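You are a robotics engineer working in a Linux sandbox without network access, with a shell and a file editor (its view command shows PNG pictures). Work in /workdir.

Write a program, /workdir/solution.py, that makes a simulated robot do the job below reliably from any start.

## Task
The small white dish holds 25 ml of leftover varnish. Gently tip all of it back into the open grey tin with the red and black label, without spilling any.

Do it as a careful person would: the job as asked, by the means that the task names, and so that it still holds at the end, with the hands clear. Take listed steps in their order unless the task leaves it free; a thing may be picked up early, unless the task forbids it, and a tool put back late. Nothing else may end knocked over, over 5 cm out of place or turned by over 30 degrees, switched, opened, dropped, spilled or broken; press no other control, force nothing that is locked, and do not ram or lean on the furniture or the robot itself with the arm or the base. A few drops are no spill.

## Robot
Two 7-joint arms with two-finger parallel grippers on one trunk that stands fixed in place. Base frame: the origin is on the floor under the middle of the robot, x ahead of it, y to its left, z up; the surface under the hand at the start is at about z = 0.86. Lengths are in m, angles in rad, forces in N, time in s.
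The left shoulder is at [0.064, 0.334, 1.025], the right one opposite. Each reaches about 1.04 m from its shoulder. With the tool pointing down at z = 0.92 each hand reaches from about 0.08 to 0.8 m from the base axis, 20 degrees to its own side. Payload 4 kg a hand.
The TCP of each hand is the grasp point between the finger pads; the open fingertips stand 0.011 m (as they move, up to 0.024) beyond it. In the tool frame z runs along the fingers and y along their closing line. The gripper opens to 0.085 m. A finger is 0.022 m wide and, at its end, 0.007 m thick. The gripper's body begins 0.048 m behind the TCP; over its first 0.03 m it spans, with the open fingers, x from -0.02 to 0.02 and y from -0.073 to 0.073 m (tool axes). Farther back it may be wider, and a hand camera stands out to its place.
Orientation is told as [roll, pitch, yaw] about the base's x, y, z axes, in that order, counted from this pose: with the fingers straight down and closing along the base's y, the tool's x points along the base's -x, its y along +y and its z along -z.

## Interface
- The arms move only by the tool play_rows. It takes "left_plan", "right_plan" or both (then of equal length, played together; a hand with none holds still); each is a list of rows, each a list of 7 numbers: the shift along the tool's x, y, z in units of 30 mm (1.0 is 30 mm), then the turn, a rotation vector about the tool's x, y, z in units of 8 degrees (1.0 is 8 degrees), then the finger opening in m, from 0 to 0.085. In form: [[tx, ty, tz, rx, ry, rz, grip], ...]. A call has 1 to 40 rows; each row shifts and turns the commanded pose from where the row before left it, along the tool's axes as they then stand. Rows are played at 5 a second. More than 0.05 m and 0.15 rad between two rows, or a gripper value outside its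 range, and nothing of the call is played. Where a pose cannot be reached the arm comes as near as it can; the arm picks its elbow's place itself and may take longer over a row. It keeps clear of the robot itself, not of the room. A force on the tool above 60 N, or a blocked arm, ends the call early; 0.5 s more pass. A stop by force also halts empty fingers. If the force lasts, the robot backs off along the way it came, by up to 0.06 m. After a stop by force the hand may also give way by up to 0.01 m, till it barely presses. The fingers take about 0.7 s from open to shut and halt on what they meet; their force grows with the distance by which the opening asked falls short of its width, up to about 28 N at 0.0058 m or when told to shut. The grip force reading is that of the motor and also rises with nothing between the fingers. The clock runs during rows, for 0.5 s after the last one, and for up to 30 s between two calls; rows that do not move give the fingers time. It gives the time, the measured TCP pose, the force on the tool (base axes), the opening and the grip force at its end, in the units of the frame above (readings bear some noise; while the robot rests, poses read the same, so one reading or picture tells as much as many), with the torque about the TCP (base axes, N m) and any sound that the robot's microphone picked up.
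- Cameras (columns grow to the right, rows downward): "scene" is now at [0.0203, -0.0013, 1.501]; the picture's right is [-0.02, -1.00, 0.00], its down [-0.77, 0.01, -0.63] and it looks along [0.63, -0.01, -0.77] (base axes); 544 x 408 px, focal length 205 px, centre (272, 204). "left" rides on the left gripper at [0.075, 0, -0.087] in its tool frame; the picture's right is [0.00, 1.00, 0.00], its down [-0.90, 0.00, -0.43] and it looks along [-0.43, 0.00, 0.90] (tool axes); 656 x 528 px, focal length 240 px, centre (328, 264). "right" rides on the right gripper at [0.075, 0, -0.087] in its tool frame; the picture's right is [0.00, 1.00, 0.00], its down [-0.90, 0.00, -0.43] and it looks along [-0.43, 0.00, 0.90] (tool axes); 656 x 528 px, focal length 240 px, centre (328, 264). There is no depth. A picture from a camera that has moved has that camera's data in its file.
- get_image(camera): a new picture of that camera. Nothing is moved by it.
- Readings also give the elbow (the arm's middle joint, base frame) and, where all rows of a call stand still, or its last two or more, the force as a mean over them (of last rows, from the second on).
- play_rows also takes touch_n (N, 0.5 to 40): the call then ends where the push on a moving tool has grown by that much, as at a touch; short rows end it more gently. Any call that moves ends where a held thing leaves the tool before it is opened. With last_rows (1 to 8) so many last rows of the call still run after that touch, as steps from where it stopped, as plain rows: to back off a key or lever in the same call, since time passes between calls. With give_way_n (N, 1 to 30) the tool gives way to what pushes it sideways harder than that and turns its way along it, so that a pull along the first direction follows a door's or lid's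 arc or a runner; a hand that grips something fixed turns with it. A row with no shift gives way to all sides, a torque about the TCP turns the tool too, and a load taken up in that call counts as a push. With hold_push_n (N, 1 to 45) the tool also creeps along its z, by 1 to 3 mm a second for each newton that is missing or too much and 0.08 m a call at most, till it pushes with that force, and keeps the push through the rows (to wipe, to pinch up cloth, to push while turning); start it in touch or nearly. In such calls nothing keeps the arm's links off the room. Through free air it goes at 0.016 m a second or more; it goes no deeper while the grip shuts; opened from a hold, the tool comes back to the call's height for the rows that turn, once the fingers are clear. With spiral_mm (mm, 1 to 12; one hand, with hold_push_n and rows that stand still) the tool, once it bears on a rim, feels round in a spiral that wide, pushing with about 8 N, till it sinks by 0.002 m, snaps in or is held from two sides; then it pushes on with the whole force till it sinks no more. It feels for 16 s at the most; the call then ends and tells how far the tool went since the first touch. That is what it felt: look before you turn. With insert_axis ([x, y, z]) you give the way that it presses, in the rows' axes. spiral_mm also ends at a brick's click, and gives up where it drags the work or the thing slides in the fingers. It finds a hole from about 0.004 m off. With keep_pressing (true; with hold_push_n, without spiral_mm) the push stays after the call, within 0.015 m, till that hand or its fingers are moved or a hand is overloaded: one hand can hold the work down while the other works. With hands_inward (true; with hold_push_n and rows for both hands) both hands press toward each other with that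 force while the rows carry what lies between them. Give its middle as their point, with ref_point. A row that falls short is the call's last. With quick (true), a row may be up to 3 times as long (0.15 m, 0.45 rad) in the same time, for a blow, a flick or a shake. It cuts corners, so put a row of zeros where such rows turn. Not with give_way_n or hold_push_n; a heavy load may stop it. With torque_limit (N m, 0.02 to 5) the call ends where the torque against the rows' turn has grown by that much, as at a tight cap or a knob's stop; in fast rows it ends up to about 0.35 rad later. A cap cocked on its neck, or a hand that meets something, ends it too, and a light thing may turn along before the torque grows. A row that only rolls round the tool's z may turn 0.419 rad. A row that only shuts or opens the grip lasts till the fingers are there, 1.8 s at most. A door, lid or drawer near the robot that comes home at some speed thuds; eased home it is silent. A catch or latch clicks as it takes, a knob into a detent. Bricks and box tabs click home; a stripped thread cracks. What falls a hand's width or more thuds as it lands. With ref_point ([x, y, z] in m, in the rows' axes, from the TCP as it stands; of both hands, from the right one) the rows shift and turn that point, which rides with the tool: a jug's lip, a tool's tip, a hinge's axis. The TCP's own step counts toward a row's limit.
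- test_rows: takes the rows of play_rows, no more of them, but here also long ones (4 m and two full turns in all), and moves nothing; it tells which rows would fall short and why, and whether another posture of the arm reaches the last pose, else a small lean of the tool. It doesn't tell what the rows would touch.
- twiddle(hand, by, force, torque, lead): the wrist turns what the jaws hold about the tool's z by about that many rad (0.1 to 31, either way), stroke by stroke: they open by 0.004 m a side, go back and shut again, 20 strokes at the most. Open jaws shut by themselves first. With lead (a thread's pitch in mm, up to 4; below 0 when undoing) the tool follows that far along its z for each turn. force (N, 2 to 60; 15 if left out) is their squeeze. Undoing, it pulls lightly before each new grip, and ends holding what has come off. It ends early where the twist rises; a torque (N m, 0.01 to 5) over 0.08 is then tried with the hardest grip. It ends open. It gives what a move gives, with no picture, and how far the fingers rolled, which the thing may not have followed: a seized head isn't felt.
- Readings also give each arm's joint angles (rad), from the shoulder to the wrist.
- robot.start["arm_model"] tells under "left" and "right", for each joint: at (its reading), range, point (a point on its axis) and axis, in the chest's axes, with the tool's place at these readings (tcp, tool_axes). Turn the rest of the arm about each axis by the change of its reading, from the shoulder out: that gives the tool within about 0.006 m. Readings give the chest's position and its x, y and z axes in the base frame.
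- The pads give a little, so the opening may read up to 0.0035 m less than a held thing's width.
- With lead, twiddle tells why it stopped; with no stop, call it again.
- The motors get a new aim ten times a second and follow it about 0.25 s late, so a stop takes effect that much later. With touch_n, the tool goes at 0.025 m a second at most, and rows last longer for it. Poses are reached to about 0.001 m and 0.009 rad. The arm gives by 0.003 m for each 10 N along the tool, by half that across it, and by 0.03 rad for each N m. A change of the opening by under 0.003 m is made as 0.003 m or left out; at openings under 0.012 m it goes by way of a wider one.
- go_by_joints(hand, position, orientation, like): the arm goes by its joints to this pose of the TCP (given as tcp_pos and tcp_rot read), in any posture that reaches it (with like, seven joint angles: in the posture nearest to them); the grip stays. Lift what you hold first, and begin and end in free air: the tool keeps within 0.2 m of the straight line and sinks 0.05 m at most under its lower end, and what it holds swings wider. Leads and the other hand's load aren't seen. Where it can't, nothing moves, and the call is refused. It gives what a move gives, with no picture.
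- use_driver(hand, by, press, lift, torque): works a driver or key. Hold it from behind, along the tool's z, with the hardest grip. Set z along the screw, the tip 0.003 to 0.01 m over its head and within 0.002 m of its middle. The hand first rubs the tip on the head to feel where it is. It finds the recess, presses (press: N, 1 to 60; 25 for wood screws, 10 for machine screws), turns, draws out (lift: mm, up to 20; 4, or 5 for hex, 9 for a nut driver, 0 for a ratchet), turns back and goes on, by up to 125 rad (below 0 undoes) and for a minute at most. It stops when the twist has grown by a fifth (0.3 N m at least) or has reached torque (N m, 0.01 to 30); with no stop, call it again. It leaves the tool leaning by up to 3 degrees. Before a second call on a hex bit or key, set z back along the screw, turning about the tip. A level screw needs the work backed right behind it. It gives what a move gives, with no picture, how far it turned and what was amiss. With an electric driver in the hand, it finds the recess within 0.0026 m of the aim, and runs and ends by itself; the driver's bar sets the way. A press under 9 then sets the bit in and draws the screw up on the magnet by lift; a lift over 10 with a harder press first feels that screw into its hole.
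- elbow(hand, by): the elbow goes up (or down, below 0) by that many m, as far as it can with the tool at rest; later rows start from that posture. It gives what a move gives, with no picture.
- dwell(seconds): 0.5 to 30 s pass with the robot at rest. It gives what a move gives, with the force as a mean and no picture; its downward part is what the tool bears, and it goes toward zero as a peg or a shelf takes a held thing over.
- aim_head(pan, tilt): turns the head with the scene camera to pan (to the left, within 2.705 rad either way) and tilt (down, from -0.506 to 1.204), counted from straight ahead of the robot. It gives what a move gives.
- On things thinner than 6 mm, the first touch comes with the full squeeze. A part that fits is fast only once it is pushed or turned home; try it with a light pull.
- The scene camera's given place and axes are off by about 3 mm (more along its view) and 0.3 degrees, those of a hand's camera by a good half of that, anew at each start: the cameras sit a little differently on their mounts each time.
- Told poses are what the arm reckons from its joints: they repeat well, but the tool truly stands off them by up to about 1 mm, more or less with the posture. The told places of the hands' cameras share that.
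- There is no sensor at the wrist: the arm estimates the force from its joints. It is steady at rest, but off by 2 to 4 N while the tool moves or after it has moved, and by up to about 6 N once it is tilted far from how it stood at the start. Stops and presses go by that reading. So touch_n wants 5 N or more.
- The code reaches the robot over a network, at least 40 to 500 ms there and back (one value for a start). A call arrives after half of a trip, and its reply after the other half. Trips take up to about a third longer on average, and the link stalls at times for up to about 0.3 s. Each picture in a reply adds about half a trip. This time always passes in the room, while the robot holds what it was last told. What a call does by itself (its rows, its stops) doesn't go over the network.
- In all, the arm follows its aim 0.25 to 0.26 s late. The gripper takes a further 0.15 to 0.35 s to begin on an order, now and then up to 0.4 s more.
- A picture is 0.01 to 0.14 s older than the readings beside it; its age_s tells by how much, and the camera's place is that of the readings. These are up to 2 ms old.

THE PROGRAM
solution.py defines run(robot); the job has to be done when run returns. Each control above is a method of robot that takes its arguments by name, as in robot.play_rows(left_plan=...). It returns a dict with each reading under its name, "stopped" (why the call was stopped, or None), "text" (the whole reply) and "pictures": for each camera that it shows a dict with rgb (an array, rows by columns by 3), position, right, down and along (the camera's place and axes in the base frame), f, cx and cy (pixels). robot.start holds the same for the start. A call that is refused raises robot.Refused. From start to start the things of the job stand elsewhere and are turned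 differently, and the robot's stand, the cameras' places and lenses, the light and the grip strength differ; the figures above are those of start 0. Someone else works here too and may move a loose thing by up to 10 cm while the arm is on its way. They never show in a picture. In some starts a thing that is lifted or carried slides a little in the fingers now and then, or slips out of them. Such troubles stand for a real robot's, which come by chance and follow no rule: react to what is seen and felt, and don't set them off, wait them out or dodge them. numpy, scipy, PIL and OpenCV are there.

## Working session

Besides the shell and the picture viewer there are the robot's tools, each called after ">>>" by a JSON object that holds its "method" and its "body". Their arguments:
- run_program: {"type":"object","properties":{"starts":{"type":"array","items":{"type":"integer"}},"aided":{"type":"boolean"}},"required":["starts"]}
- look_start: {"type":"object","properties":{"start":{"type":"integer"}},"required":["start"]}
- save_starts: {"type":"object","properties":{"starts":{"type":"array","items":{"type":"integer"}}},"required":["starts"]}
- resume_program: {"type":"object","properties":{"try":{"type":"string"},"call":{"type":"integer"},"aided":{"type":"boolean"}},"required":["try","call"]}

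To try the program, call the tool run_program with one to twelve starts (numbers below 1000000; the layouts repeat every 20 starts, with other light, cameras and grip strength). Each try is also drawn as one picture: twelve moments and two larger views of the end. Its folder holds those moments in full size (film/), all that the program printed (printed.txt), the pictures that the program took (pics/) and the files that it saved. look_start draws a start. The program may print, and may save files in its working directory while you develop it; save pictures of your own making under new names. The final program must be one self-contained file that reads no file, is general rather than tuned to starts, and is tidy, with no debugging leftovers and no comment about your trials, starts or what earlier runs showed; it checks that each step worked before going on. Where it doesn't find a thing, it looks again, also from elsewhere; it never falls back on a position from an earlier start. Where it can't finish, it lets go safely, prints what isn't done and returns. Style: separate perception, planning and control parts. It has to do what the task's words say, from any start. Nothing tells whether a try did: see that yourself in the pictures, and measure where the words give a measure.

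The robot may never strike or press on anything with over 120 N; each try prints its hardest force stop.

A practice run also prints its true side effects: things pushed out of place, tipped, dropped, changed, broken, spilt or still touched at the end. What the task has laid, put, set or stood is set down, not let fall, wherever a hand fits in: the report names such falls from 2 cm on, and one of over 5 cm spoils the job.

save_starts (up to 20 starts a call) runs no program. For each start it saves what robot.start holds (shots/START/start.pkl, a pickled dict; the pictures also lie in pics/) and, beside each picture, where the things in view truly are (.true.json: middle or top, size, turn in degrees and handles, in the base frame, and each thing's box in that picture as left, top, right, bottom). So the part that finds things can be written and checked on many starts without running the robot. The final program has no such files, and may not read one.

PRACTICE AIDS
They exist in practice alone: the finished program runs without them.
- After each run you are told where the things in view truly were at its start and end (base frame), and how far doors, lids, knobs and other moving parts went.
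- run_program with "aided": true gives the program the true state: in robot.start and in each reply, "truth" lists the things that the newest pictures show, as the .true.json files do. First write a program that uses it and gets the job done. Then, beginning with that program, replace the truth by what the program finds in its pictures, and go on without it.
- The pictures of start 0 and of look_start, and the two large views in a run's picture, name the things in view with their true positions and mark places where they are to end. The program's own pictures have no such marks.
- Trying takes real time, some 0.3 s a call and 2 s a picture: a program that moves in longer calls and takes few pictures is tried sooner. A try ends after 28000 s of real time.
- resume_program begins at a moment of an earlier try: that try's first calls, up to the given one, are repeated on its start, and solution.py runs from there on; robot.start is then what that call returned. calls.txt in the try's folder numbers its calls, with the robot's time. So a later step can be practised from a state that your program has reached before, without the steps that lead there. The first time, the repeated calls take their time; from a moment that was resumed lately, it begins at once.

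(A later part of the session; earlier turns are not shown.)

>>> {"method": "run_program", "body": {"starts": [330120,341221,352322,363423,374524,385625,396726,407827,418928,430029]}}

```text
start 330120: the program ran to its end; ended at 112 s after 49 calls; force stops 0; side effects: none; picture: runs/028_start330120/film.png
truly, at the start (base frame, m): glue dish middle [0.499, -0.11, 0.881], turned 115.0 degrees; polyurethane tin middle [0.357, -0.171, 0.926], turned -137.0 degrees; speed dial middle [0.238, 0.003, 1.012], turned to 100.0 degrees (shut 0.0, open 200.0); sander switch middle [0.307, -0.079, 0.999], slid to -0.004 (shut -0.004, open 0.004); beer caddy middle [0.392, 0.206, 0.942], turned 32.0 degrees; orbital sander middle [0.255, -0.019, 0.951], turned 128.0 degrees; dust box middle [0.209, 0.04, 0.912], turned 128.0 degrees; plywood work board middle [0.424, 0.05, 0.863], turned 90.0 degrees; block plane middle [0.3, -0.347, 0.926], turned 33.0 degrees; green-jawed bar clamp middle [0.345, -0.456, 0.904], turned 70.0 degrees; cardboard box lid middle [0.307, -0.35, 0.904], turned to -0.0 degrees (shut 0.0, open 150.0); clamp trigger middle [0.313, -0.429, 0.942], turned to -0.0 degrees (shut 0.0, open 22.0); clamp trigger middle [0.401, -0.413, 0.948], turned to -0.0 degrees (shut 0.0, open 22.0); sanding pad middle [0.275, -0.045, 0.872], turned to 0.0 degrees (shut 0.0, open 360.0); wood shaving middle [0.418, -0.074, 0.871], turned 120.0 degrees; black-jawed bar clamp middle [0.4, -0.433, 0.915], turned 60.0 degrees
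truly, at the end (base frame, m): glue dish middle [0.502, -0.11, 0.881], turned 120.0 degrees; polyurethane tin middle [0.357, -0.171, 0.926], turned -137.0 degrees; sander switch middle [0.307, -0.079, 0.999], slid to -0.004 (shut -0.004, open 0.004); black-jawed bar clamp middle [0.491, -0.381, 0.945], turned 79.0 degrees; green-jawed bar clamp middle [0.554, -0.359, 0.913], turned 68.0 degrees; black-jawed bar clamp middle [0.502, -0.358, 0.895], turned 79.0 degrees; wood shaving middle [0.418, -0.074, 0.871], turned 120.0 degrees; mains adapter middle [0.632, -0.147, 0.88], turned 82.0 degrees; wood shaving middle [0.519, 0.004, 0.869], turned -130.0 degrees; wood glue bottle middle [0.447, 0.522, 0.974], turned 28.0 degrees; wood shaving middle [0.553, 0.002, 0.871], turned 175.0 degrees; speed dial middle [0.238, 0.003, 1.012], turned to 100.0 degrees (shut 0.0, open 200.0); orbital sander middle [0.255, -0.019, 0.951], turned 128.0 degrees; black-jawed bar clamp middle [0.4, -0.433, 0.915], turned 60.0 degrees; bottle cap middle [0.717, 0.335, 1.09], turned -70.0 degrees; spring clamp handle middle [0.63, -0.211, 0.869], turned to -0.0 degrees (shut 0.0, open 34.0)
truly, parts that move: speed dial turns from 0 (shut) to 200 (open) degrees: 100 at the start, 100 to 100 on the way, 100 at the end; sander switch slides from -4 (shut) to 4 (open) mm: -4 at the start, -4 to -4 on the way, -4 at the end; cardboard box lid turns from 0 (shut) to 150 (open) degrees: -0 at the start, -0 to -0 on the way, -0 at the end; clamp trigger turns from 0 (shut) to 22 (open) degrees: -0 at the start, -0 to -0 on the way, -0 at the end; clamp trigger turns from 0 (shut) to 22 (open) degrees: -0 at the start, -0 to -0 on the way, -0 at the end; sanding pad turns from 0 (shut) to 360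 (open) degrees: 0 at the start, 0 to 0 on the way, 0 at the end; clamp release lever turns from 0 (shut) to 14 (open) degrees: -0 at the start, -0 to -0 on the way, -0 at the end; clamp release lever turns from 0 (shut) to 14 (open) degrees: -0 at the start, -0 to -0 on the way, -0 at the end
Done: the varnish is in the tin and the dish stands in its place.

start 341221: the program ran to its end; ended at 119 s after 49 calls; force stops 0; side effects: none; picture: runs/028_start341221/film.png
truly, at the start (base frame, m): glue dish middle [0.543, -0.018, 0.881], turned 0.0 degrees; polyurethane tin middle [0.357, -0.121, 0.926], turned -137.0 degrees; speed dial middle [0.238, 0.053, 1.012], turned to 100.0 degrees (shut 0.0, open 200.0); sander switch middle [0.307, -0.03, 0.999], slid to -0.004 (shut -0.004, open 0.004); orbital sander middle [0.255, 0.031, 0.951], turned 128.0 degrees; green-jawed bar clamp middle [0.345, -0.406, 0.904], turned 70.0 degrees; beer caddy middle [0.392, 0.256, 0.942], turned 32.0 degrees; block plane middle [0.3, -0.297, 0.926], turned 33.0 degrees; black-jawed bar clamp middle [0.4, -0.383, 0.915], turned 60.0 degrees; black-jawed bar clamp middle [0.49, -0.331, 0.945], turned 79.0 degrees; clamp trigger middle [0.401, -0.363, 0.948], turned to -0.0 degrees (shut 0.0, open 22.0); cardboard box lid middle [0.307, -0.3, 0.904], turned to -0.0 degrees (shut 0.0, open 150.0); clamp release lever middle [0.435, -0.357, 0.948], turned to -0.0 degrees (shut 0.0, open 14.0); clamp trigger middle [0.313, -0.379, 0.942], turned to -0.0 degrees (shut 0.0, open 22.0); dust box middle [0.209, 0.09, 0.912], turned 128.0 degrees; claw hammer middle [0.346, -0.249, 0.872], turned 4.0 degrees
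truly, at the end (base frame, m): glue dish middle [0.52, -0.078, 0.881], turned -6.0 degrees; polyurethane tin middle [0.357, -0.121, 0.926], turned -137.0 degrees; glue cap middle [0.447, 0.572, 1.097], turned 28.0 degrees; sander switch middle [0.307, -0.03, 0.999], slid to -0.004 (shut -0.004, open 0.004); mains adapter middle [0.632, -0.097, 0.88], turned 82.0 degrees; wood shaving middle [0.553, 0.052, 0.871], turned 175.0 degrees; wood shaving middle [0.519, 0.053, 0.869], turned -130.0 degrees; black-jawed bar clamp middle [0.491, -0.331, 0.945], turned 79.0 degrees; green-jawed bar clamp middle [0.554, -0.309, 0.913], turned 68.0 degrees; wood shaving middle [0.418, -0.025, 0.871], turned 120.0 degrees; bottle cap middle [0.706, 0.451, 1.09], turned -23.0 degrees; black-jawed bar clamp middle [0.502, -0.309, 0.895], turned 79.0 degrees; bottle cap middle [0.717, 0.385, 1.09], turned -70.0 degrees; barrel plug middle [0.697, -0.054, 0.864], turned 100.0 degrees; spring clamp handle middle [0.63, -0.161, 0.869], turned to -0.0 degrees (shut 0.0, open 34.0); beer caddy middle [0.392, 0.256, 0.942], turned 32.0 degrees
truly, parts that move: speed dial turns from 0 (shut) to 200 (open) degrees: 100 at the start, 100 to 100 on the way, 100 at the end; sander switch slides from -4 (shut) to 4 (open) mm: -4 at the start, -4 to -4 on the way, -4 at the end; clamp trigger turns from 0 (shut) to 22 (open) degrees: -0 at the start, -0 to -0 on the way, -0 at the end; cardboard box lid turns from 0 (shut) to 150 (open) degrees: -0 at the start, -0 to -0 on the way, -0 at the end; clamp release lever turns from 0 (shut) to 14 (open) degrees: -0 at the start, -0 to -0 on the way, -0 at the end; clamp trigger turns from 0 (shut) to 22 (open) degrees: -0 at the start, -0 to -0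 on the way, -0 at the end; clamp release lever turns from 0 (shut) to 14 (open) degrees: -0 at the start, -0 to -0 on the way, -0 at the end; clamp release lever turns from 0 (shut) to 14 (open) degrees: -0 at the start, -0 to -0 on the way, -0 at the end
Not done: the fingers lost the dish on the way, so varnish may be spilt.

start 352322: the program ran to its end; ended at 121 s after 51 calls; force stops 0; side effects: none; picture: runs/028_start352322/film.png
truly, at the start (base frame, m): glue dish middle [0.505, -0.015, 0.881], turned -79.0 degrees; polyurethane tin middle [0.357, -0.121, 0.926], turned -137.0 degrees; sander switch middle [0.307, -0.03, 0.999], slid to -0.004 (shut -0.004, open 0.004); speed dial middle [0.238, 0.053, 1.012], turned to 100.0 degrees (shut 0.0, open 200.0); clamp trigger middle [0.401, -0.363, 0.948], turned to -0.0 degrees (shut 0.0, open 22.0); clamp release lever middle [0.435, -0.357, 0.948], turned to -0.0 degrees (shut 0.0, open 14.0); green-jawed bar clamp middle [0.345, -0.406, 0.904], turned 70.0 degrees; orbital sander middle [0.255, 0.031, 0.951], turned 128.0 degrees; black-jawed bar clamp middle [0.4, -0.383, 0.915], turned 60.0 degrees; sliding jaw middle [0.439, -0.394, 0.953], slid to -0.0 (shut -0.04, open 0.15); clamp trigger middle [0.313, -0.379, 0.942], turned to -0.0 degrees (shut 0.0, open 22.0); clamp trigger middle [0.46, -0.323, 0.925], turned to -0.0 degrees (shut 0.0, open 22.0); clamp release lever middle [0.346, -0.382, 0.931], turned to -0.0 degrees (shut 0.0, open 14.0); block plane middle [0.3, -0.297, 0.926], turned 33.0 degrees; black-jawed bar clamp middle [0.49, -0.331, 0.945], turned 79.0 degrees; cardboard box lid middle [0.307, -0.3, 0.904], turned to -0.0 degrees (shut 0.0, open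 150.0)
truly, at the end (base frame, m): glue dish middle [0.506, -0.017, 0.881], turned -72.0 degrees; polyurethane tin middle [0.357, -0.121, 0.926], turned -137.0 degrees; glue cap middle [0.447, 0.572, 1.097], turned 28.0 degrees; sander switch middle [0.307, -0.03, 0.999], slid to -0.004 (shut -0.004, open 0.004); wood shaving middle [0.553, 0.052, 0.871], turned 175.0 degrees; wood shaving middle [0.418, -0.025, 0.871], turned 120.0 degrees; black-jawed bar clamp middle [0.491, -0.331, 0.945], turned 79.0 degrees; speed dial middle [0.238, 0.053, 1.012], turned to 100.0 degrees (shut 0.0, open 200.0); mains adapter middle [0.632, -0.097, 0.88], turned 82.0 degrees; green-jawed bar clamp middle [0.554, -0.309, 0.913], turned 68.0 degrees; orbital sander middle [0.255, 0.031, 0.951], turned 128.0 degrees; bottle cap middle [0.706, 0.451, 1.09], turned -23.0 degrees; bottle cap middle [0.717, 0.385, 1.09], turned -70.0 degrees; black-jawed bar clamp middle [0.502, -0.309, 0.895], turned 79.0 degrees; beer caddy middle [0.392, 0.256, 0.942], turned 32.0 degrees; plywood work board middle [0.424, 0.1, 0.863], turned 90.0 degrees
truly, parts that move: sander switch slides from -4 (shut) to 4 (open) mm: -4 at the start, -4 to -4 on the way, -4 at the end; speed dial turns from 0 (shut) to 200 (open) degrees: 100 at the start, 100 to 100 on the way, 100 at the end; clamp trigger turns from 0 (shut) to 22 (open) degrees: -0 at the start, -0 to -0 on the way, -0 at the end; clamp release lever turns from 0 (shut) to 14 (open) degrees: -0 at the start, -0 to -0 on the way, -0 at the end; sliding jaw slides from -40 (shut) to 150 (open) mm: -0 at the start, -0 to -0 on the way, -0 at the end; clamp trigger turns from 0 (shut) to 22 (open) degrees: -0 at the start, -0 to -0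 on the way, -0 at the end; clamp trigger turns from 0 (shut) to 22 (open) degrees: -0 at the start, -0 to -0 on the way, -0 at the end; clamp release lever turns from 0 (shut) to 14 (open) degrees: -0 at the start, -0 to -0 on the way, -0 at the end
Done: the varnish is in the tin and the dish stands in its place.

start 363423: the program ran to its end; ended at 134 s after 49 calls; force stops 0; side effects: none; picture: runs/028_start363423/film.png
truly, at the start (base frame, m): glue dish middle [0.503, -0.131, 0.881], turned 35.0 degrees; polyurethane tin middle [0.357, -0.171, 0.926], turned -137.0 degrees; speed dial middle [0.238, 0.003, 1.012], turned to 100.0 degrees (shut 0.0, open 200.0); sander switch middle [0.307, -0.079, 0.999], slid to -0.004 (shut -0.004, open 0.004); clamp trigger middle [0.401, -0.413, 0.948], turned to -0.0 degrees (shut 0.0, open 22.0); green-jawed bar clamp middle [0.345, -0.456, 0.904], turned 70.0 degrees; clamp trigger middle [0.313, -0.429, 0.942], turned to -0.0 degrees (shut 0.0, open 22.0); clamp release lever middle [0.435, -0.406, 0.948], turned to -0.0 degrees (shut 0.0, open 14.0); block plane middle [0.3, -0.347, 0.926], turned 33.0 degrees; clamp release lever middle [0.346, -0.432, 0.931], turned to -0.0 degrees (shut 0.0, open 14.0); sliding jaw middle [0.439, -0.443, 0.953], slid to -0.0 (shut -0.04, open 0.15); black-jawed bar clamp middle [0.4, -0.433, 0.915], turned 60.0 degrees; cardboard box lid middle [0.307, -0.35, 0.904], turned to -0.0 degrees (shut 0.0, open 150.0); clamp trigger middle [0.46, -0.373, 0.925], turned to -0.0 degrees (shut 0.0, open 22.0); orbital sander middle [0.255, -0.019, 0.951], turned 128.0 degrees; black-jawed bar clamp middle [0.491, -0.381, 0.945], turned 79.0 degrees
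truly, at the end (base frame, m): glue dish middle [0.5, -0.128, 0.881], turned 38.0 degrees; polyurethane tin middle [0.357, -0.171, 0.926], turned -137.0 degrees; sander switch middle [0.307, -0.079, 0.999], slid to -0.004 (shut -0.004, open 0.004); black-jawed bar clamp middle [0.491, -0.381, 0.945], turned 79.0 degrees; green-jawed bar clamp middle [0.554, -0.359, 0.913], turned 68.0 degrees; black-jawed bar clamp middle [0.502, -0.358, 0.895], turned 79.0 degrees; mains adapter middle [0.632, -0.147, 0.88], turned 82.0 degrees; wood shaving middle [0.418, -0.074, 0.871], turned 120.0 degrees; black-jawed bar clamp middle [0.4, -0.433, 0.915], turned 60.0 degrees; wood shaving middle [0.616, -0.068, 0.863], turned -20.0 degrees; wood shaving middle [0.553, 0.002, 0.871], turned 175.0 degrees; spring clamp handle middle [0.63, -0.211, 0.869], turned to -0.0 degrees (shut 0.0, open 34.0); orbital sander middle [0.255, -0.019, 0.951], turned 128.0 degrees; adapter lead middle [0.661, -0.255, 0.886]; spring clamp middle [0.648, -0.233, 0.869], turned -145.0 degrees; clamp trigger middle [0.46, -0.373, 0.925], turned to -0.0 degrees (shut 0.0, open 22.0)
truly, parts that move: speed dial turns from 0 (shut) to 200 (open) degrees: 100 at the start, 100 to 100 on the way, 100 at the end; sander switch slides from -4 (shut) to 4 (open) mm: -4 at the start, -4 to -4 on the way, -4 at the end; clamp trigger turns from 0 (shut) to 22 (open) degrees: -0 at the start, -0 to -0 on the way, -0 at the end; clamp trigger turns from 0 (shut) to 22 (open) degrees: -0 at the start, -0 to -0 on the way, -0 at the end; clamp release lever turns from 0 (shut) to 14 (open) degrees: -0 at the start, -0 to -0 on the way, -0 at the end; clamp release lever turns from 0 (shut) to 14 (open) degrees: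 -0 at the start, -0 to -0 on the way, -0 at the end; sliding jaw slides from -40 (shut) to 150 (open) mm: -0 at the start, -0 to -0 on the way, 0 at the end; cardboard box lid turns from 0 (shut) to 150 (open) degrees: -0 at the start, -0 to -0 on the way, -0 at the end
Done: the varnish is in the tin and the dish stands in its place.

start 374524: the program ran to its end; ended at 114 s after 57 calls; force stops 0; side effects: none; picture: runs/028_start374524/film.png
truly, at the start (base frame, m): glue dish middle [0.562, -0.019, 0.881], turned 113.0 degrees; polyurethane tin middle [0.407, -0.121, 0.926], turned -137.0 degrees; speed dial middle [0.288, 0.053, 1.012], turned to 100.0 degrees (shut 0.0, open 200.0); sander switch middle [0.357, -0.03, 0.999], slid to -0.004 (shut -0.004, open 0.004); orbital sander middle [0.305, 0.031, 0.951], turned 128.0 degrees; beer caddy middle [0.442, 0.256, 0.942], turned 32.0 degrees; dust box middle [0.259, 0.09, 0.912], turned 128.0 degrees; sanding pad middle [0.325, 0.005, 0.872], turned to 0.0 degrees (shut 0.0, open 360.0); block plane middle [0.35, -0.297, 0.926], turned 33.0 degrees; green-jawed bar clamp middle [0.395, -0.406, 0.904], turned 70.0 degrees; plywood work board middle [0.474, 0.1, 0.863], turned 90.0 degrees; cardboard box lid middle [0.357, -0.3, 0.904], turned to -0.0 degrees (shut 0.0, open 150.0); clamp trigger middle [0.363, -0.379, 0.942], turned to -0.0 degrees (shut 0.0, open 22.0); wood shaving middle [0.468, -0.025, 0.871], turned 120.0 degrees; clamp trigger middle [0.451, -0.363, 0.948], turned to -0.0 degrees (shut 0.0, open 22.0); black-jawed bar clamp middle [0.45, -0.383, 0.915], turned 60.0 degrees
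truly, at the end (base frame, m): glue dish middle [0.562, -0.019, 0.881], turned 113.0 degrees; polyurethane tin middle [0.407, -0.121, 0.926], turned -137.0 degrees; sander switch middle [0.357, -0.03, 0.999], slid to -0.004 (shut -0.004, open 0.004); wood shaving middle [0.569, 0.053, 0.869], turned -130.0 degrees; wood shaving middle [0.603, 0.052, 0.871], turned 175.0 degrees; wood shaving middle [0.468, -0.025, 0.871], turned 120.0 degrees; mains adapter middle [0.682, -0.097, 0.88], turned 82.0 degrees; wood shaving middle [0.666, -0.018, 0.863], turned -20.0 degrees; black-jawed bar clamp middle [0.541, -0.331, 0.945], turned 79.0 degrees; green-jawed bar clamp middle [0.604, -0.309, 0.913], turned 68.0 degrees; black-jawed bar clamp middle [0.552, -0.309, 0.895], turned 79.0 degrees; orbital sander middle [0.305, 0.031, 0.951], turned 128.0 degrees; plywood work board middle [0.474, 0.1, 0.863], turned 90.0 degrees; speed dial middle [0.288, 0.053, 1.012], turned to 100.0 degrees (shut 0.0, open 200.0); spring clamp handle middle [0.68, -0.161, 0.869], turned to -0.0 degrees (shut 0.0, open 34.0); beer caddy middle [0.442, 0.256, 0.942], turned 32.0 degrees
truly, parts that move: speed dial turns from 0 (shut) to 200 (open) degrees: 100 at the start, 100 to 100 on the way, 100 at the end; sander switch slides from -4 (shut) to 4 (open) mm: -4 at the start, -4 to -4 on the way, -4 at the end; sanding pad turns from 0 (shut) to 360 (open) degrees: 0 at the start, 0 to 0 on the way, 0 at the end; cardboard box lid turns from 0 (shut) to 150 (open) degrees: -0 at the start, -0 to -0 on the way, -0 at the end; clamp trigger turns from 0 (shut) to 22 (open) degrees: -0 at the start, -0 to -0 on the way, -0 at the end; clamp trigger turns from 0 (shut) to 22 (open) degrees: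 -0 at the start, -0 to -0 on the way, -0 at the end; clamp release lever turns from 0 (shut) to 14 (open) degrees: -0 at the start, -0 to -0 on the way, -0 at the end; clamp release lever turns from 0 (shut) to 14 (open) degrees: -0 at the start, -0 to -0 on the way, -0 at the end
Done: the varnish is in the tin and the dish stands in its place.

start 385625: the program ran to its end; ended at 115 s after 51 calls; force stops 0; side effects: none; picture: runs/028_start385625/film.png
truly, at the start (base frame, m): glue dish middle [0.491, -0.013, 0.881], turned 67.0 degrees; polyurethane tin middle [0.357, -0.121, 0.926], turned -137.0 degrees; speed dial middle [0.238, 0.053, 1.012], turned to 100.0 degrees (shut 0.0, open 200.0); sander switch middle [0.307, -0.03, 0.999], slid to -0.004 (shut -0.004, open 0.004); beer caddy middle [0.392, 0.256, 0.942], turned 32.0 degrees; orbital sander middle [0.255, 0.031, 0.951], turned 128.0 degrees; green-jawed bar clamp middle [0.345, -0.406, 0.904], turned 70.0 degrees; block plane middle [0.3, -0.297, 0.926], turned 33.0 degrees; black-jawed bar clamp middle [0.4, -0.383, 0.915], turned 60.0 degrees; clamp trigger middle [0.401, -0.363, 0.948], turned to -0.0 degrees (shut 0.0, open 22.0); cardboard box lid middle [0.307, -0.3, 0.904], turned to -0.0 degrees (shut 0.0, open 150.0); black-jawed bar clamp middle [0.49, -0.331, 0.945], turned 79.0 degrees; clamp release lever middle [0.435, -0.357, 0.948], turned to -0.0 degrees (shut 0.0, open 14.0); clamp trigger middle [0.313, -0.379, 0.942], turned to -0.0 degrees (shut 0.0, open 22.0); dust box middle [0.209, 0.09, 0.912], turned 128.0 degrees; claw hammer middle [0.346, -0.249, 0.872], turned 4.0 degrees
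truly, at the end (base frame, m): glue dish middle [0.491, -0.011, 0.881], turned 67.0 degrees; polyurethane tin middle [0.357, -0.121, 0.926], turned -137.0 degrees; glue cap middle [0.447, 0.572, 1.097], turned 28.0 degrees; sander switch middle [0.307, -0.03, 0.999], slid to -0.004 (shut -0.004, open 0.004); speed dial middle [0.238, 0.053, 1.012], turned to 100.0 degrees (shut 0.0, open 200.0); wood shaving middle [0.418, -0.025, 0.871], turned 120.0 degrees; wood shaving middle [0.553, 0.052, 0.871], turned 175.0 degrees; orbital sander middle [0.255, 0.031, 0.951], turned 128.0 degrees; black-jawed bar clamp middle [0.491, -0.331, 0.945], turned 79.0 degrees; mains adapter middle [0.632, -0.097, 0.88], turned 82.0 degrees; bottle cap middle [0.706, 0.451, 1.09], turned -23.0 degrees; green-jawed bar clamp middle [0.554, -0.309, 0.913], turned 68.0 degrees; bottle cap middle [0.717, 0.385, 1.09], turned -70.0 degrees; beer caddy middle [0.392, 0.256, 0.942], turned 32.0 degrees; black-jawed bar clamp middle [0.502, -0.309, 0.895], turned 79.0 degrees; plywood work board middle [0.424, 0.1, 0.863], turned 90.0 degrees
truly, parts that move: speed dial turns from 0 (shut) to 200 (open) degrees: 100 at the start, 100 to 100 on the way, 100 at the end; sander switch slides from -4 (shut) to 4 (open) mm: -4 at the start, -4 to -4 on the way, -4 at the end; clamp trigger turns from 0 (shut) to 22 (open) degrees: -0 at the start, -0 to -0 on the way, -0 at the end; cardboard box lid turns from 0 (shut) to 150 (open) degrees: -0 at the start, -0 to -0 on the way, -0 at the end; clamp release lever turns from 0 (shut) to 14 (open) degrees: -0 at the start, -0 to -0 on the way, -0 at the end; clamp trigger turns from 0 (shut) to 22 (open) degrees: -0 at the start, -0 to -0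 on the way, -0 at the end; clamp release lever turns from 0 (shut) to 14 (open) degrees: -0 at the start, -0 to -0 on the way, -0 at the end; clamp release lever turns from 0 (shut) to 14 (open) degrees: -0 at the start, -0 to -0 on the way, -0 at the end
Done: the varnish is in the tin and the dish stands in its place.

start 396726: the program ran to its end; ended at 123 s after 49 calls; force stops 0; side effects: none; picture: runs/028_start396726/film.png
truly, at the start (base frame, m): glue dish middle [0.483, -0.012, 0.881], turned 2.0 degrees; polyurethane tin middle [0.357, -0.121, 0.926], turned -137.0 degrees; speed dial middle [0.238, 0.053, 1.012], turned to 100.0 degrees (shut 0.0, open 200.0); sander switch middle [0.307, -0.029, 0.999], slid to -0.004 (shut -0.004, open 0.004); clamp trigger middle [0.401, -0.363, 0.948], turned to -0.0 degrees (shut 0.0, open 22.0); clamp release lever middle [0.435, -0.356, 0.948], turned to -0.0 degrees (shut 0.0, open 14.0); orbital sander middle [0.255, 0.031, 0.951], turned 128.0 degrees; green-jawed bar clamp middle [0.345, -0.406, 0.904], turned 70.0 degrees; black-jawed bar clamp middle [0.4, -0.383, 0.915], turned 60.0 degrees; sliding jaw middle [0.439, -0.393, 0.953], slid to -0.0 (shut -0.04, open 0.15); black-jawed bar clamp middle [0.491, -0.331, 0.945], turned 79.0 degrees; clamp trigger middle [0.46, -0.323, 0.925], turned to -0.0 degrees (shut 0.0, open 22.0); clamp trigger middle [0.313, -0.379, 0.942], turned to -0.0 degrees (shut 0.0, open 22.0); block plane middle [0.3, -0.297, 0.926], turned 33.0 degrees; clamp release lever middle [0.346, -0.382, 0.931], turned to -0.0 degrees (shut 0.0, open 14.0); beer caddy middle [0.392, 0.256, 0.942], turned 32.0 degrees
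truly, at the end (base frame, m): glue dish middle [0.482, -0.016, 0.881], turned 0.0 degrees; polyurethane tin middle [0.357, -0.121, 0.926], turned -137.0 degrees; glue cap middle [0.447, 0.572, 1.097], turned 28.0 degrees; sander switch middle [0.307, -0.029, 0.999], slid to -0.004 (shut -0.004, open 0.004); speed dial middle [0.238, 0.053, 1.012], turned to 100.0 degrees (shut 0.0, open 200.0); wood shaving middle [0.418, -0.024, 0.871], turned 120.0 degrees; orbital sander middle [0.255, 0.031, 0.951], turned 128.0 degrees; wood shaving middle [0.553, 0.052, 0.871], turned 175.0 degrees; black-jawed bar clamp middle [0.491, -0.331, 0.945], turned 79.0 degrees; mains adapter middle [0.632, -0.097, 0.88], turned 82.0 degrees; bottle cap middle [0.706, 0.452, 1.09], turned -23.0 degrees; beer caddy middle [0.392, 0.256, 0.942], turned 32.0 degrees; bottle cap middle [0.717, 0.385, 1.09], turned -70.0 degrees; green-jawed bar clamp middle [0.554, -0.309, 0.913], turned 68.0 degrees; plywood work board middle [0.424, 0.1, 0.863], turned 90.0 degrees; black-jawed bar clamp middle [0.502, -0.308, 0.895], turned 79.0 degrees
truly, parts that move: speed dial turns from 0 (shut) to 200 (open) degrees: 100 at the start, 100 to 100 on the way, 100 at the end; sander switch slides from -4 (shut) to 4 (open) mm: -4 at the start, -4 to -4 on the way, -4 at the end; clamp trigger turns from 0 (shut) to 22 (open) degrees: -0 at the start, -0 to -0 on the way, -0 at the end; clamp release lever turns from 0 (shut) to 14 (open) degrees: -0 at the start, -0 to -0 on the way, -0 at the end; sliding jaw slides from -40 (shut) to 150 (open) mm: -0 at the start, -0 to -0 on the way, -0 at the end; clamp trigger turns from 0 (shut) to 22 (open) degrees: -0 at the start, -0 to -0 on the way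, -0 at the end; clamp trigger turns from 0 (shut) to 22 (open) degrees: -0 at the start, -0 to -0 on the way, -0 at the end; clamp release lever turns from 0 (shut) to 14 (open) degrees: -0 at the start, -0 to -0 on the way, -0 at the end
Done: the varnish is in the tin and the dish stands in its place.

start 407827: the program ran to its end; ended at 136 s after 51 calls; force stops 0; side effects: none; picture: runs/028_start407827/film.png
truly, at the start (base frame, m): glue dish middle [0.515, -0.025, 0.881], turned -13.0 degrees; polyurethane tin middle [0.357, -0.121, 0.926], turned -137.0 degrees; sander switch middle [0.307, -0.03, 0.999], slid to -0.004 (shut -0.004, open 0.004); speed dial middle [0.238, 0.053, 1.012], turned to 100.0 degrees (shut 0.0, open 200.0); orbital sander middle [0.255, 0.031, 0.951], turned 128.0 degrees; beer caddy middle [0.392, 0.256, 0.942], turned 32.0 degrees; green-jawed bar clamp middle [0.345, -0.406, 0.904], turned 70.0 degrees; block plane middle [0.3, -0.297, 0.926], turned 33.0 degrees; dust box middle [0.209, 0.09, 0.912], turned 128.0 degrees; clamp trigger middle [0.401, -0.363, 0.948], turned to -0.0 degrees (shut 0.0, open 22.0); black-jawed bar clamp middle [0.4, -0.383, 0.915], turned 60.0 degrees; wood shaving middle [0.418, -0.025, 0.871], turned 120.0 degrees; cardboard box lid middle [0.307, -0.3, 0.904], turned to -0.0 degrees (shut 0.0, open 150.0); black-jawed bar clamp middle [0.49, -0.331, 0.945], turned 79.0 degrees; plywood work board middle [0.424, 0.1, 0.863], turned 90.0 degrees; clamp trigger middle [0.313, -0.379, 0.942], turned to -0.0 degrees (shut 0.0, open 22.0)
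truly, at the end (base frame, m): glue dish middle [0.516, -0.025, 0.881], turned -22.0 degrees; polyurethane tin middle [0.357, -0.121, 0.926], turned -137.0 degrees; sander switch middle [0.307, -0.03, 0.999], slid to -0.004 (shut -0.004, open 0.004); black-jawed bar clamp middle [0.491, -0.331, 0.945], turned 79.0 degrees; wood shaving middle [0.553, 0.052, 0.871], turned 175.0 degrees; mains adapter middle [0.632, -0.097, 0.88], turned 82.0 degrees; wood shaving middle [0.418, -0.025, 0.871], turned 120.0 degrees; green-jawed bar clamp middle [0.554, -0.309, 0.913], turned 68.0 degrees; black-jawed bar clamp middle [0.502, -0.309, 0.895], turned 79.0 degrees; speed dial middle [0.238, 0.053, 1.012], turned to 100.0 degrees (shut 0.0, open 200.0); orbital sander middle [0.255, 0.031, 0.951], turned 128.0 degrees; beer caddy middle [0.392, 0.256, 0.942], turned 32.0 degrees; spring clamp handle middle [0.63, -0.161, 0.869], turned to -0.0 degrees (shut 0.0, open 34.0); wood glue bottle middle [0.447, 0.572, 0.974], turned 28.0 degrees; plywood work board middle [0.424, 0.1, 0.863], turned 90.0 degrees; barrel plug middle [0.697, -0.054, 0.864], turned 100.0 degrees
truly, parts that move: sander switch slides from -4 (shut) to 4 (open) mm: -4 at the start, -4 to -4 on the way, -4 at the end; speed dial turns from 0 (shut) to 200 (open) degrees: 100 at the start, 100 to 100 on the way, 100 at the end; clamp trigger turns from 0 (shut) to 22 (open) degrees: -0 at the start, -0 to -0 on the way, -0 at the end; cardboard box lid turns from 0 (shut) to 150 (open) degrees: -0 at the start, -0 to -0 on the way, -0 at the end; clamp trigger turns from 0 (shut) to 22 (open) degrees: -0 at the start, -0 to -0 on the way, -0 at the end; clamp release lever turns from 0 (shut) to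 14 (open) degrees: -0 at the start, -0 to -0 on the way, -0 at the end; clamp release lever turns from 0 (shut) to 14 (open) degrees: -0 at the start, -0 to -0 on the way, -0 at the end; clamp trigger turns from 0 (shut) to 22 (open) degrees: -0 at the start, -0 to -0 on the way, -0 at the end
Done: the varnish is in the tin and the dish stands in its place.

start 418928: the program ran to its end; ended at 133 s after 78 calls; force stops 0; side effects: none; picture: runs/028_start418928/film.png
truly, at the start (base frame, m): glue dish middle [0.551, -0.033, 0.881], turned 170.0 degrees; polyurethane tin middle [0.407, -0.121, 0.926], turned -137.0 degrees; speed dial middle [0.288, 0.053, 1.012], turned to 100.0 degrees (shut 0.0, open 200.0); sander switch middle [0.357, -0.029, 0.999], slid to -0.004 (shut -0.004, open 0.004); clamp trigger middle [0.363, -0.379, 0.942], turned to -0.0 degrees (shut 0.0, open 22.0); clamp trigger middle [0.451, -0.363, 0.948], turned to -0.0 degrees (shut 0.0, open 22.0); green-jawed bar clamp middle [0.395, -0.406, 0.904], turned 70.0 degrees; orbital sander middle [0.305, 0.031, 0.951], turned 128.0 degrees; block plane middle [0.35, -0.297, 0.926], turned 33.0 degrees; clamp release lever middle [0.396, -0.382, 0.931], turned to -0.0 degrees (shut 0.0, open 14.0); clamp release lever middle [0.485, -0.356, 0.948], turned to -0.0 degrees (shut 0.0, open 14.0); cardboard box lid middle [0.357, -0.3, 0.904], turned to -0.0 degrees (shut 0.0, open 150.0); beer caddy middle [0.442, 0.256, 0.942], turned 32.0 degrees; sliding jaw middle [0.489, -0.393, 0.953], slid to -0.0 (shut -0.04, open 0.15); black-jawed bar clamp middle [0.45, -0.383, 0.915], turned 60.0 degrees; dust box middle [0.259, 0.09, 0.912], turned 128.0 degrees
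truly, at the end (base frame, m): glue dish middle [0.551, -0.033, 0.881], turned 168.0 degrees; polyurethane tin middle [0.407, -0.121, 0.926], turned -137.0 degrees; sander switch middle [0.357, -0.029, 0.999], slid to -0.004 (shut -0.004, open 0.004); glue cap middle [0.497, 0.572, 1.097], turned 28.0 degrees; black-jawed bar clamp middle [0.541, -0.331, 0.945], turned 79.0 degrees; wood shaving middle [0.468, -0.024, 0.871], turned 120.0 degrees; wood shaving middle [0.569, 0.054, 0.869], turned -130.0 degrees; wood shaving middle [0.603, 0.052, 0.871], turned 175.0 degrees; mains adapter middle [0.682, -0.097, 0.88], turned 82.0 degrees; green-jawed bar clamp middle [0.604, -0.309, 0.913], turned 68.0 degrees; black-jawed bar clamp middle [0.552, -0.308, 0.895], turned 79.0 degrees; speed dial middle [0.288, 0.053, 1.012], turned to 100.0 degrees (shut 0.0, open 200.0); orbital sander middle [0.305, 0.031, 0.951], turned 128.0 degrees; plywood work board middle [0.474, 0.1, 0.863], turned 90.0 degrees; spring clamp handle middle [0.68, -0.161, 0.869], turned to -0.0 degrees (shut 0.0, open 34.0); beer caddy middle [0.442, 0.256, 0.942], turned 32.0 degrees
truly, parts that move: speed dial turns from 0 (shut) to 200 (open) degrees: 100 at the start, 100 to 100 on the way, 100 at the end; sander switch slides from -4 (shut) to 4 (open) mm: -4 at the start, -4 to -4 on the way, -4 at the end; clamp trigger turns from 0 (shut) to 22 (open) degrees: -0 at the start, -0 to -0 on the way, -0 at the end; clamp trigger turns from 0 (shut) to 22 (open) degrees: -0 at the start, -0 to -0 on the way, -0 at the end; clamp release lever turns from 0 (shut) to 14 (open) degrees: -0 at the start, -0 to -0 on the way, -0 at the end; clamp release lever turns from 0 (shut) to 14 (open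) degrees: -0 at the start, -0 to -0 on the way, -0 at the end; cardboard box lid turns from 0 (shut) to 150 (open) degrees: -0 at the start, -0 to -0 on the way, -0 at the end; sliding jaw slides from -40 (shut) to 150 (open) mm: -0 at the start, -0 to -0 on the way, -0 at the end
Trouble: dish and tin were not both seen from above.
Done: the varnish is in the tin and the dish stands in its place.

start 430029: the program ran to its end; ended at 110 s after 49 calls; force stops 0; side effects: none; picture: runs/028_start430029/film.png
truly, at the start (base frame, m): glue dish middle [0.53, -0.075, 0.881], turned 150.0 degrees; polyurethane tin middle [0.357, -0.121, 0.926], turned -137.0 degrees; speed dial middle [0.238, 0.053, 1.012], turned to 100.0 degrees (shut 0.0, open 200.0); sander switch middle [0.307, -0.029, 0.999], slid to -0.004 (shut -0.004, open 0.004); orbital sander middle [0.255, 0.031, 0.951], turned 128.0 degrees; beer caddy middle [0.392, 0.256, 0.942], turned 32.0 degrees; block plane middle [0.3, -0.297, 0.926], turned 33.0 degrees; clamp trigger middle [0.313, -0.379, 0.942], turned to -0.0 degrees (shut 0.0, open 22.0); green-jawed bar clamp middle [0.345, -0.406, 0.904], turned 70.0 degrees; dust box middle [0.209, 0.09, 0.912], turned 128.0 degrees; clamp trigger middle [0.401, -0.363, 0.948], turned to -0.0 degrees (shut 0.0, open 22.0); cardboard box lid middle [0.307, -0.3, 0.904], turned to -0.0 degrees (shut 0.0, open 150.0); plywood work board middle [0.424, 0.1, 0.863], turned 90.0 degrees; clamp release lever middle [0.346, -0.382, 0.931], turned to -0.0 degrees (shut 0.0, open 14.0); clamp release lever middle [0.435, -0.356, 0.948], turned to -0.0 degrees (shut 0.0, open 14.0); sanding pad middle [0.275, 0.005, 0.872],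 turned to 0.0 degrees (shut 0.0, open 360.0)
truly, at the end (base frame, m): glue dish middle [0.53, -0.075, 0.881], turned 150.0 degrees; polyurethane tin middle [0.357, -0.121, 0.926], turned -137.0 degrees; black-jawed bar clamp middle [0.491, -0.331, 0.945], turned 79.0 degrees; sander switch middle [0.307, -0.029, 0.999], slid to -0.004 (shut -0.004, open 0.004); green-jawed bar clamp middle [0.554, -0.309, 0.913], turned 68.0 degrees; mains adapter middle [0.632, -0.097, 0.88], turned 82.0 degrees; black-jawed bar clamp middle [0.502, -0.308, 0.895], turned 79.0 degrees; wood shaving middle [0.418, -0.024, 0.871], turned 120.0 degrees; wood shaving middle [0.553, 0.052, 0.871], turned 175.0 degrees; wood shaving middle [0.519, 0.054, 0.869], turned -130.0 degrees; spring clamp handle middle [0.63, -0.161, 0.869], turned to -0.0 degrees (shut 0.0, open 34.0); bottle cap middle [0.717, 0.385, 1.09], turned -70.0 degrees; black-jawed bar clamp middle [0.4, -0.383, 0.915], turned 60.0 degrees; adapter lead middle [0.661, -0.205, 0.886]; spring clamp middle [0.648, -0.183, 0.869], turned -145.0 degrees; beer caddy middle [0.392, 0.256, 0.942], turned 32.0 degrees
truly, parts that move: speed dial turns from 0 (shut) to 200 (open) degrees: 100 at the start, 100 to 100 on the way, 100 at the end; sander switch slides from -4 (shut) to 4 (open) mm: -4 at the start, -4 to -4 on the way, -4 at the end; clamp trigger turns from 0 (shut) to 22 (open) degrees: -0 at the start, -0 to -0 on the way, -0 at the end; clamp trigger turns from 0 (shut) to 22 (open) degrees: -0 at the start, -0 to -0 on the way, -0 at the end; cardboard box lid turns from 0 (shut) to 150 (open) degrees: -0 at the start, -0 to -0 on the way, -0 at the end; clamp release lever turns from 0 (shut) to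 14 (open) degrees: -0 at the start, -0 to -0 on the way, -0 at the end; clamp release lever turns from 0 (shut) to 14 (open) degrees: -0 at the start, -0 to -0 on the way, -0 at the end; sanding pad turns from 0 (shut) to 360 (open) degrees: 0 at the start, 0 to 0 on the way, 0 at the end
Done: the varnish is in the tin and the dish stands in its place.
```

View /workdir/runs/028_start341221/film.png

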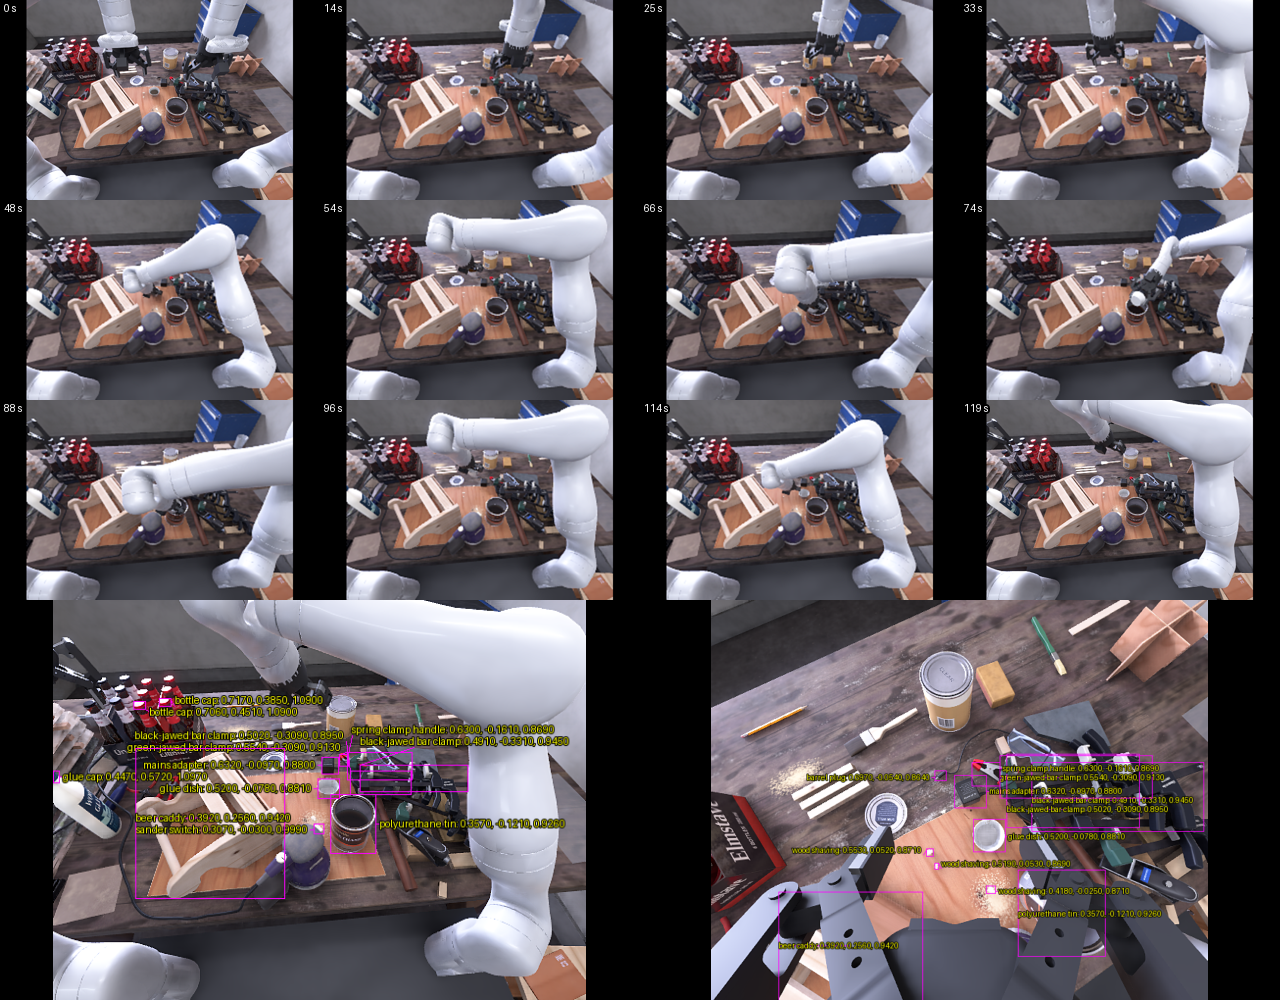

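```bash
cd /workdir && cat runs/028_start341221/calls.txt; ls runs/028_start341221/pics runs/028_start341221/film; cat runs/028_start341221/printed.txt; cat dev/wrap.py; cat dev/build.sh
```

```text
1 3.4 s play_rows
2 13.6 s go_by_joints
3 15.3 s play_rows
4 15.4 s get_image
5 17.1 s play_rows
6 17.2 s get_image
7 18.7 s play_rows
8 18.9 s get_image
9 20.3 s play_rows
10 20.4 s get_image
11 21.9 s play_rows
12 22.0 s get_image
13 23.5 s play_rows
14 23.6 s get_image
15 25.1 s play_rows
16 25.2 s get_image
17 26.8 s play_rows
18 26.9 s get_image
19 28.5 s play_rows
20 28.6 s get_image
21 33.3 s test_rows
22 35.9 s play_rows
23 36.1 s get_image
24 41.9 s play_rows
25 42.1 s get_image
26 45.4 s play_rows
27 45.5 s get_image
28 47.5 s play_rows
29 49.7 s play_rows
30 49.8 s get_image
31 54.3 s play_rows
32 54.4 s get_image
33 60.5 s play_rows
34 62.3 s play_rows
35 64.9 s play_rows
36 65.0 s get_image
37 66.1 s play_rows
38 73.9 s play_rows
39 80.5 s dwell
40 88.2 s play_rows
41 88.3 s get_image
42 90.1 s play_rows
43 96.2 s play_rows
44 100.3 s play_rows
45 106.7 s play_rows
46 111.7 s play_rows
47 114.5 s play_rows
48 117.3 s play_rows
49 119.3 s play_rows
runs/028_start341221/film:
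00_0s.png
01_14s.png
02_25s.png
03_33s.png
04_48s.png
05_54s.png
06_66s.png
07_74s.png
08_88s.png
09_96s.png
10_114s.png
11_119s.png

runs/028_start341221/pics:
000_left.json
000_left.png
000_right.json
000_right.png
000_scene.json
000_scene.png
005_right.json
005_right.png
007_right.json
007_right.png
010_right.json
010_right.png
012_right.json
012_right.png
014_right.json
014_right.png
016_right.json
016_right.png
019_right.json
019_right.png
021_right.json
021_right.png
023_right.json
023_right.png
027_right.json
027_right.png
030_right.json
030_right.png
032_right.json
032_right.png
036_right.json
036_right.png
039_right.json
039_right.png
044_right.json
044_right.png
053_right.json
053_right.png
Not done: the fingers lost the dish on the way, so varnish may be spilt.


# ---- development wrapper (not in the final program)
import pickle as _pk, inspect as _ins, time as _tm
_run = run
class _Spy:
    def __init__(s, r):
        s._r=r; s.start=r.start; s.Refused=r.Refused; s.f=open('log.txt','w'); s.n=0; s.last=r.start; s.c=0
        s._log('start',r.start)
    def _who(s):
        return '>'.join([f.function for f in _ins.stack()[::-1] if f.function not in ('run','_who','_log','call','attempt','glide','move','carry','look','<module>','_run') and f.filename==__file__][-3:]) if '__file__' in globals() else ''
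    def _log(s,name,rep):
        if 'right_tcp_pos' in rep: s.last=rep
        L=s.last; T={t['name']:t for t in rep.get('truth',[])}
        d,t=T.get('glue dish'),T.get('polyurethane tin')
        p=np.array(L['right_tcp_pos']); R=Rotation.from_euler('xyz',L['right_tcp_rot']).as_matrix()@TOOL_DOWN
        x=f"{s.c:3d} {L['t']:6.1f} {name[:4]} {s._who():38s} p{np.round(p*1000).astype(int).tolist()} g{L['right_finger_gap']*1000:.1f} F{L['right_contact_force']}"
        if d: x+=f" D{np.round(np.array(d['centre'])*1000).astype(int).tolist()} y{d['yaw']} t{d['tilt']}"+(f" rel{np.round(1000*R.T@(np.array(d['centre'])-p),1).tolist()}" if L['right_finger_gap']<0.08 or np.linalg.norm(np.array(d['centre'])-p)<0.04 else '')
        if t: x+=f" T{np.round(np.array(t['centre'][:2])*1000).astype(int).tolist()}"
        if name in('go_by_joints','dwell','start'): x+=f" q{L['right_joint angles']}"
        if name=='test_rows': x+=' '+rep['text'][:150]
        if rep.get('stopped'): x+=' STOP '+str(rep['stopped'])
        print(x,file=s.f,flush=True)
        if name=='get_image':
            _pk.dump(dict(rep,last={k:v for k,v in L.items() if k!='pictures'},who=s._who()),open(f'{s.c:03d}.pkl','wb'))
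    def __getattr__(s,name):
        def call(**kw):
            try: rep=getattr(s._r,name)(**kw)
            except s.Refused as e:
                print('REFUSED',name,e,file=s.f,flush=True); raise
            s.c+=1; s._log(name,rep); return rep
        return call
_cp=Job.choose_plan
def _choose(self):
    _cp(self); p=self.plan; g=self.grip
    print('PLAN',np.degrees([p.lean,p.take_azimuth,p.pour_azimuth]).round(),'dish',(self.scene.dish*1000).round(1),'tin',(self.scene.tin*1000).round(1),'top',round(self.room.top,3),'clear',(1000*np.array([self.room.clearance(way_to_dish(self.scene,self.room,p.take_azimuth,g)),self.room.clearance(way_of_pour(self.scene,p.pour_azimuth,g,FULL_TILT))])).round(),file=self.arm.robot.f,flush=True)
    _pk.dump((self.scene.dish,self.scene.tin,self.scene.relief.heights,self.scene.relief.grid[0,0]),open(f'scene{self.arm.robot.c}.pk','wb'))
Job.choose_plan=_choose
_sg=Job.see_grip
def _see(self):
    v=_sg(self)
    print('GRIP',((grip_with(self.plan.lean).p-self.grip.p)*1000).round(1),'share %.2f'%varnish_share(v,self.arm.pose@self.grip.inverse()),file=self.arm.robot.f,flush=True)
    return v
Job.see_grip=_see
_st=Job.sees_tin
def _sees(self):
    old=self.scene.tin; r=_st(self); print('TIN',r,((self.scene.tin-old)*1000).round(1),'support %.2f rays %d'%_LAST,file=self.arm.robot.f,flush=True); return r
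Job.sees_tin=_sees
def run(robot):
    _run(_Spy(robot))
#!/bin/bash
cd /workdir
cat src/[a-e]_*.py > solution.py
if [ "$1" = dev ]; then sed -i 's/^    return centre if support/    globals()["_LAST"]=(support,len(rays))\n&/' solution.py; cat dev/wrap.py >> solution.py; fi
python3 -c "import ast;ast.parse(open('solution.py').read())" && wc -l solution.py
```

```bash
cd /workdir && python3 -c "
import cv2, numpy as np, glob
d='runs/028_start341221/'
names=['pics/027_right','pics/030_right','pics/032_right','pics/036_right','pics/039_right','pics/044_right','pics/053_right','film/09_96s','film/10_114s']
ims=[]
for n in names:
    im=cv2.imread(d+n+'.png')
    if 'pics' in n: im=im[60:440,110:546]
    im=cv2.resize(im,(460,400))
    cv2.putText(im,n,(4,18),0,0.6,(0,255,0),2)
    ims.append(im)
cv2.imwrite('pics/b.png',np.vstack([np.hstack(ims[i:i+3]) for i in range(0,9,3)]))
"; dev/build.sh dev
```

```text
914 solution.py
```

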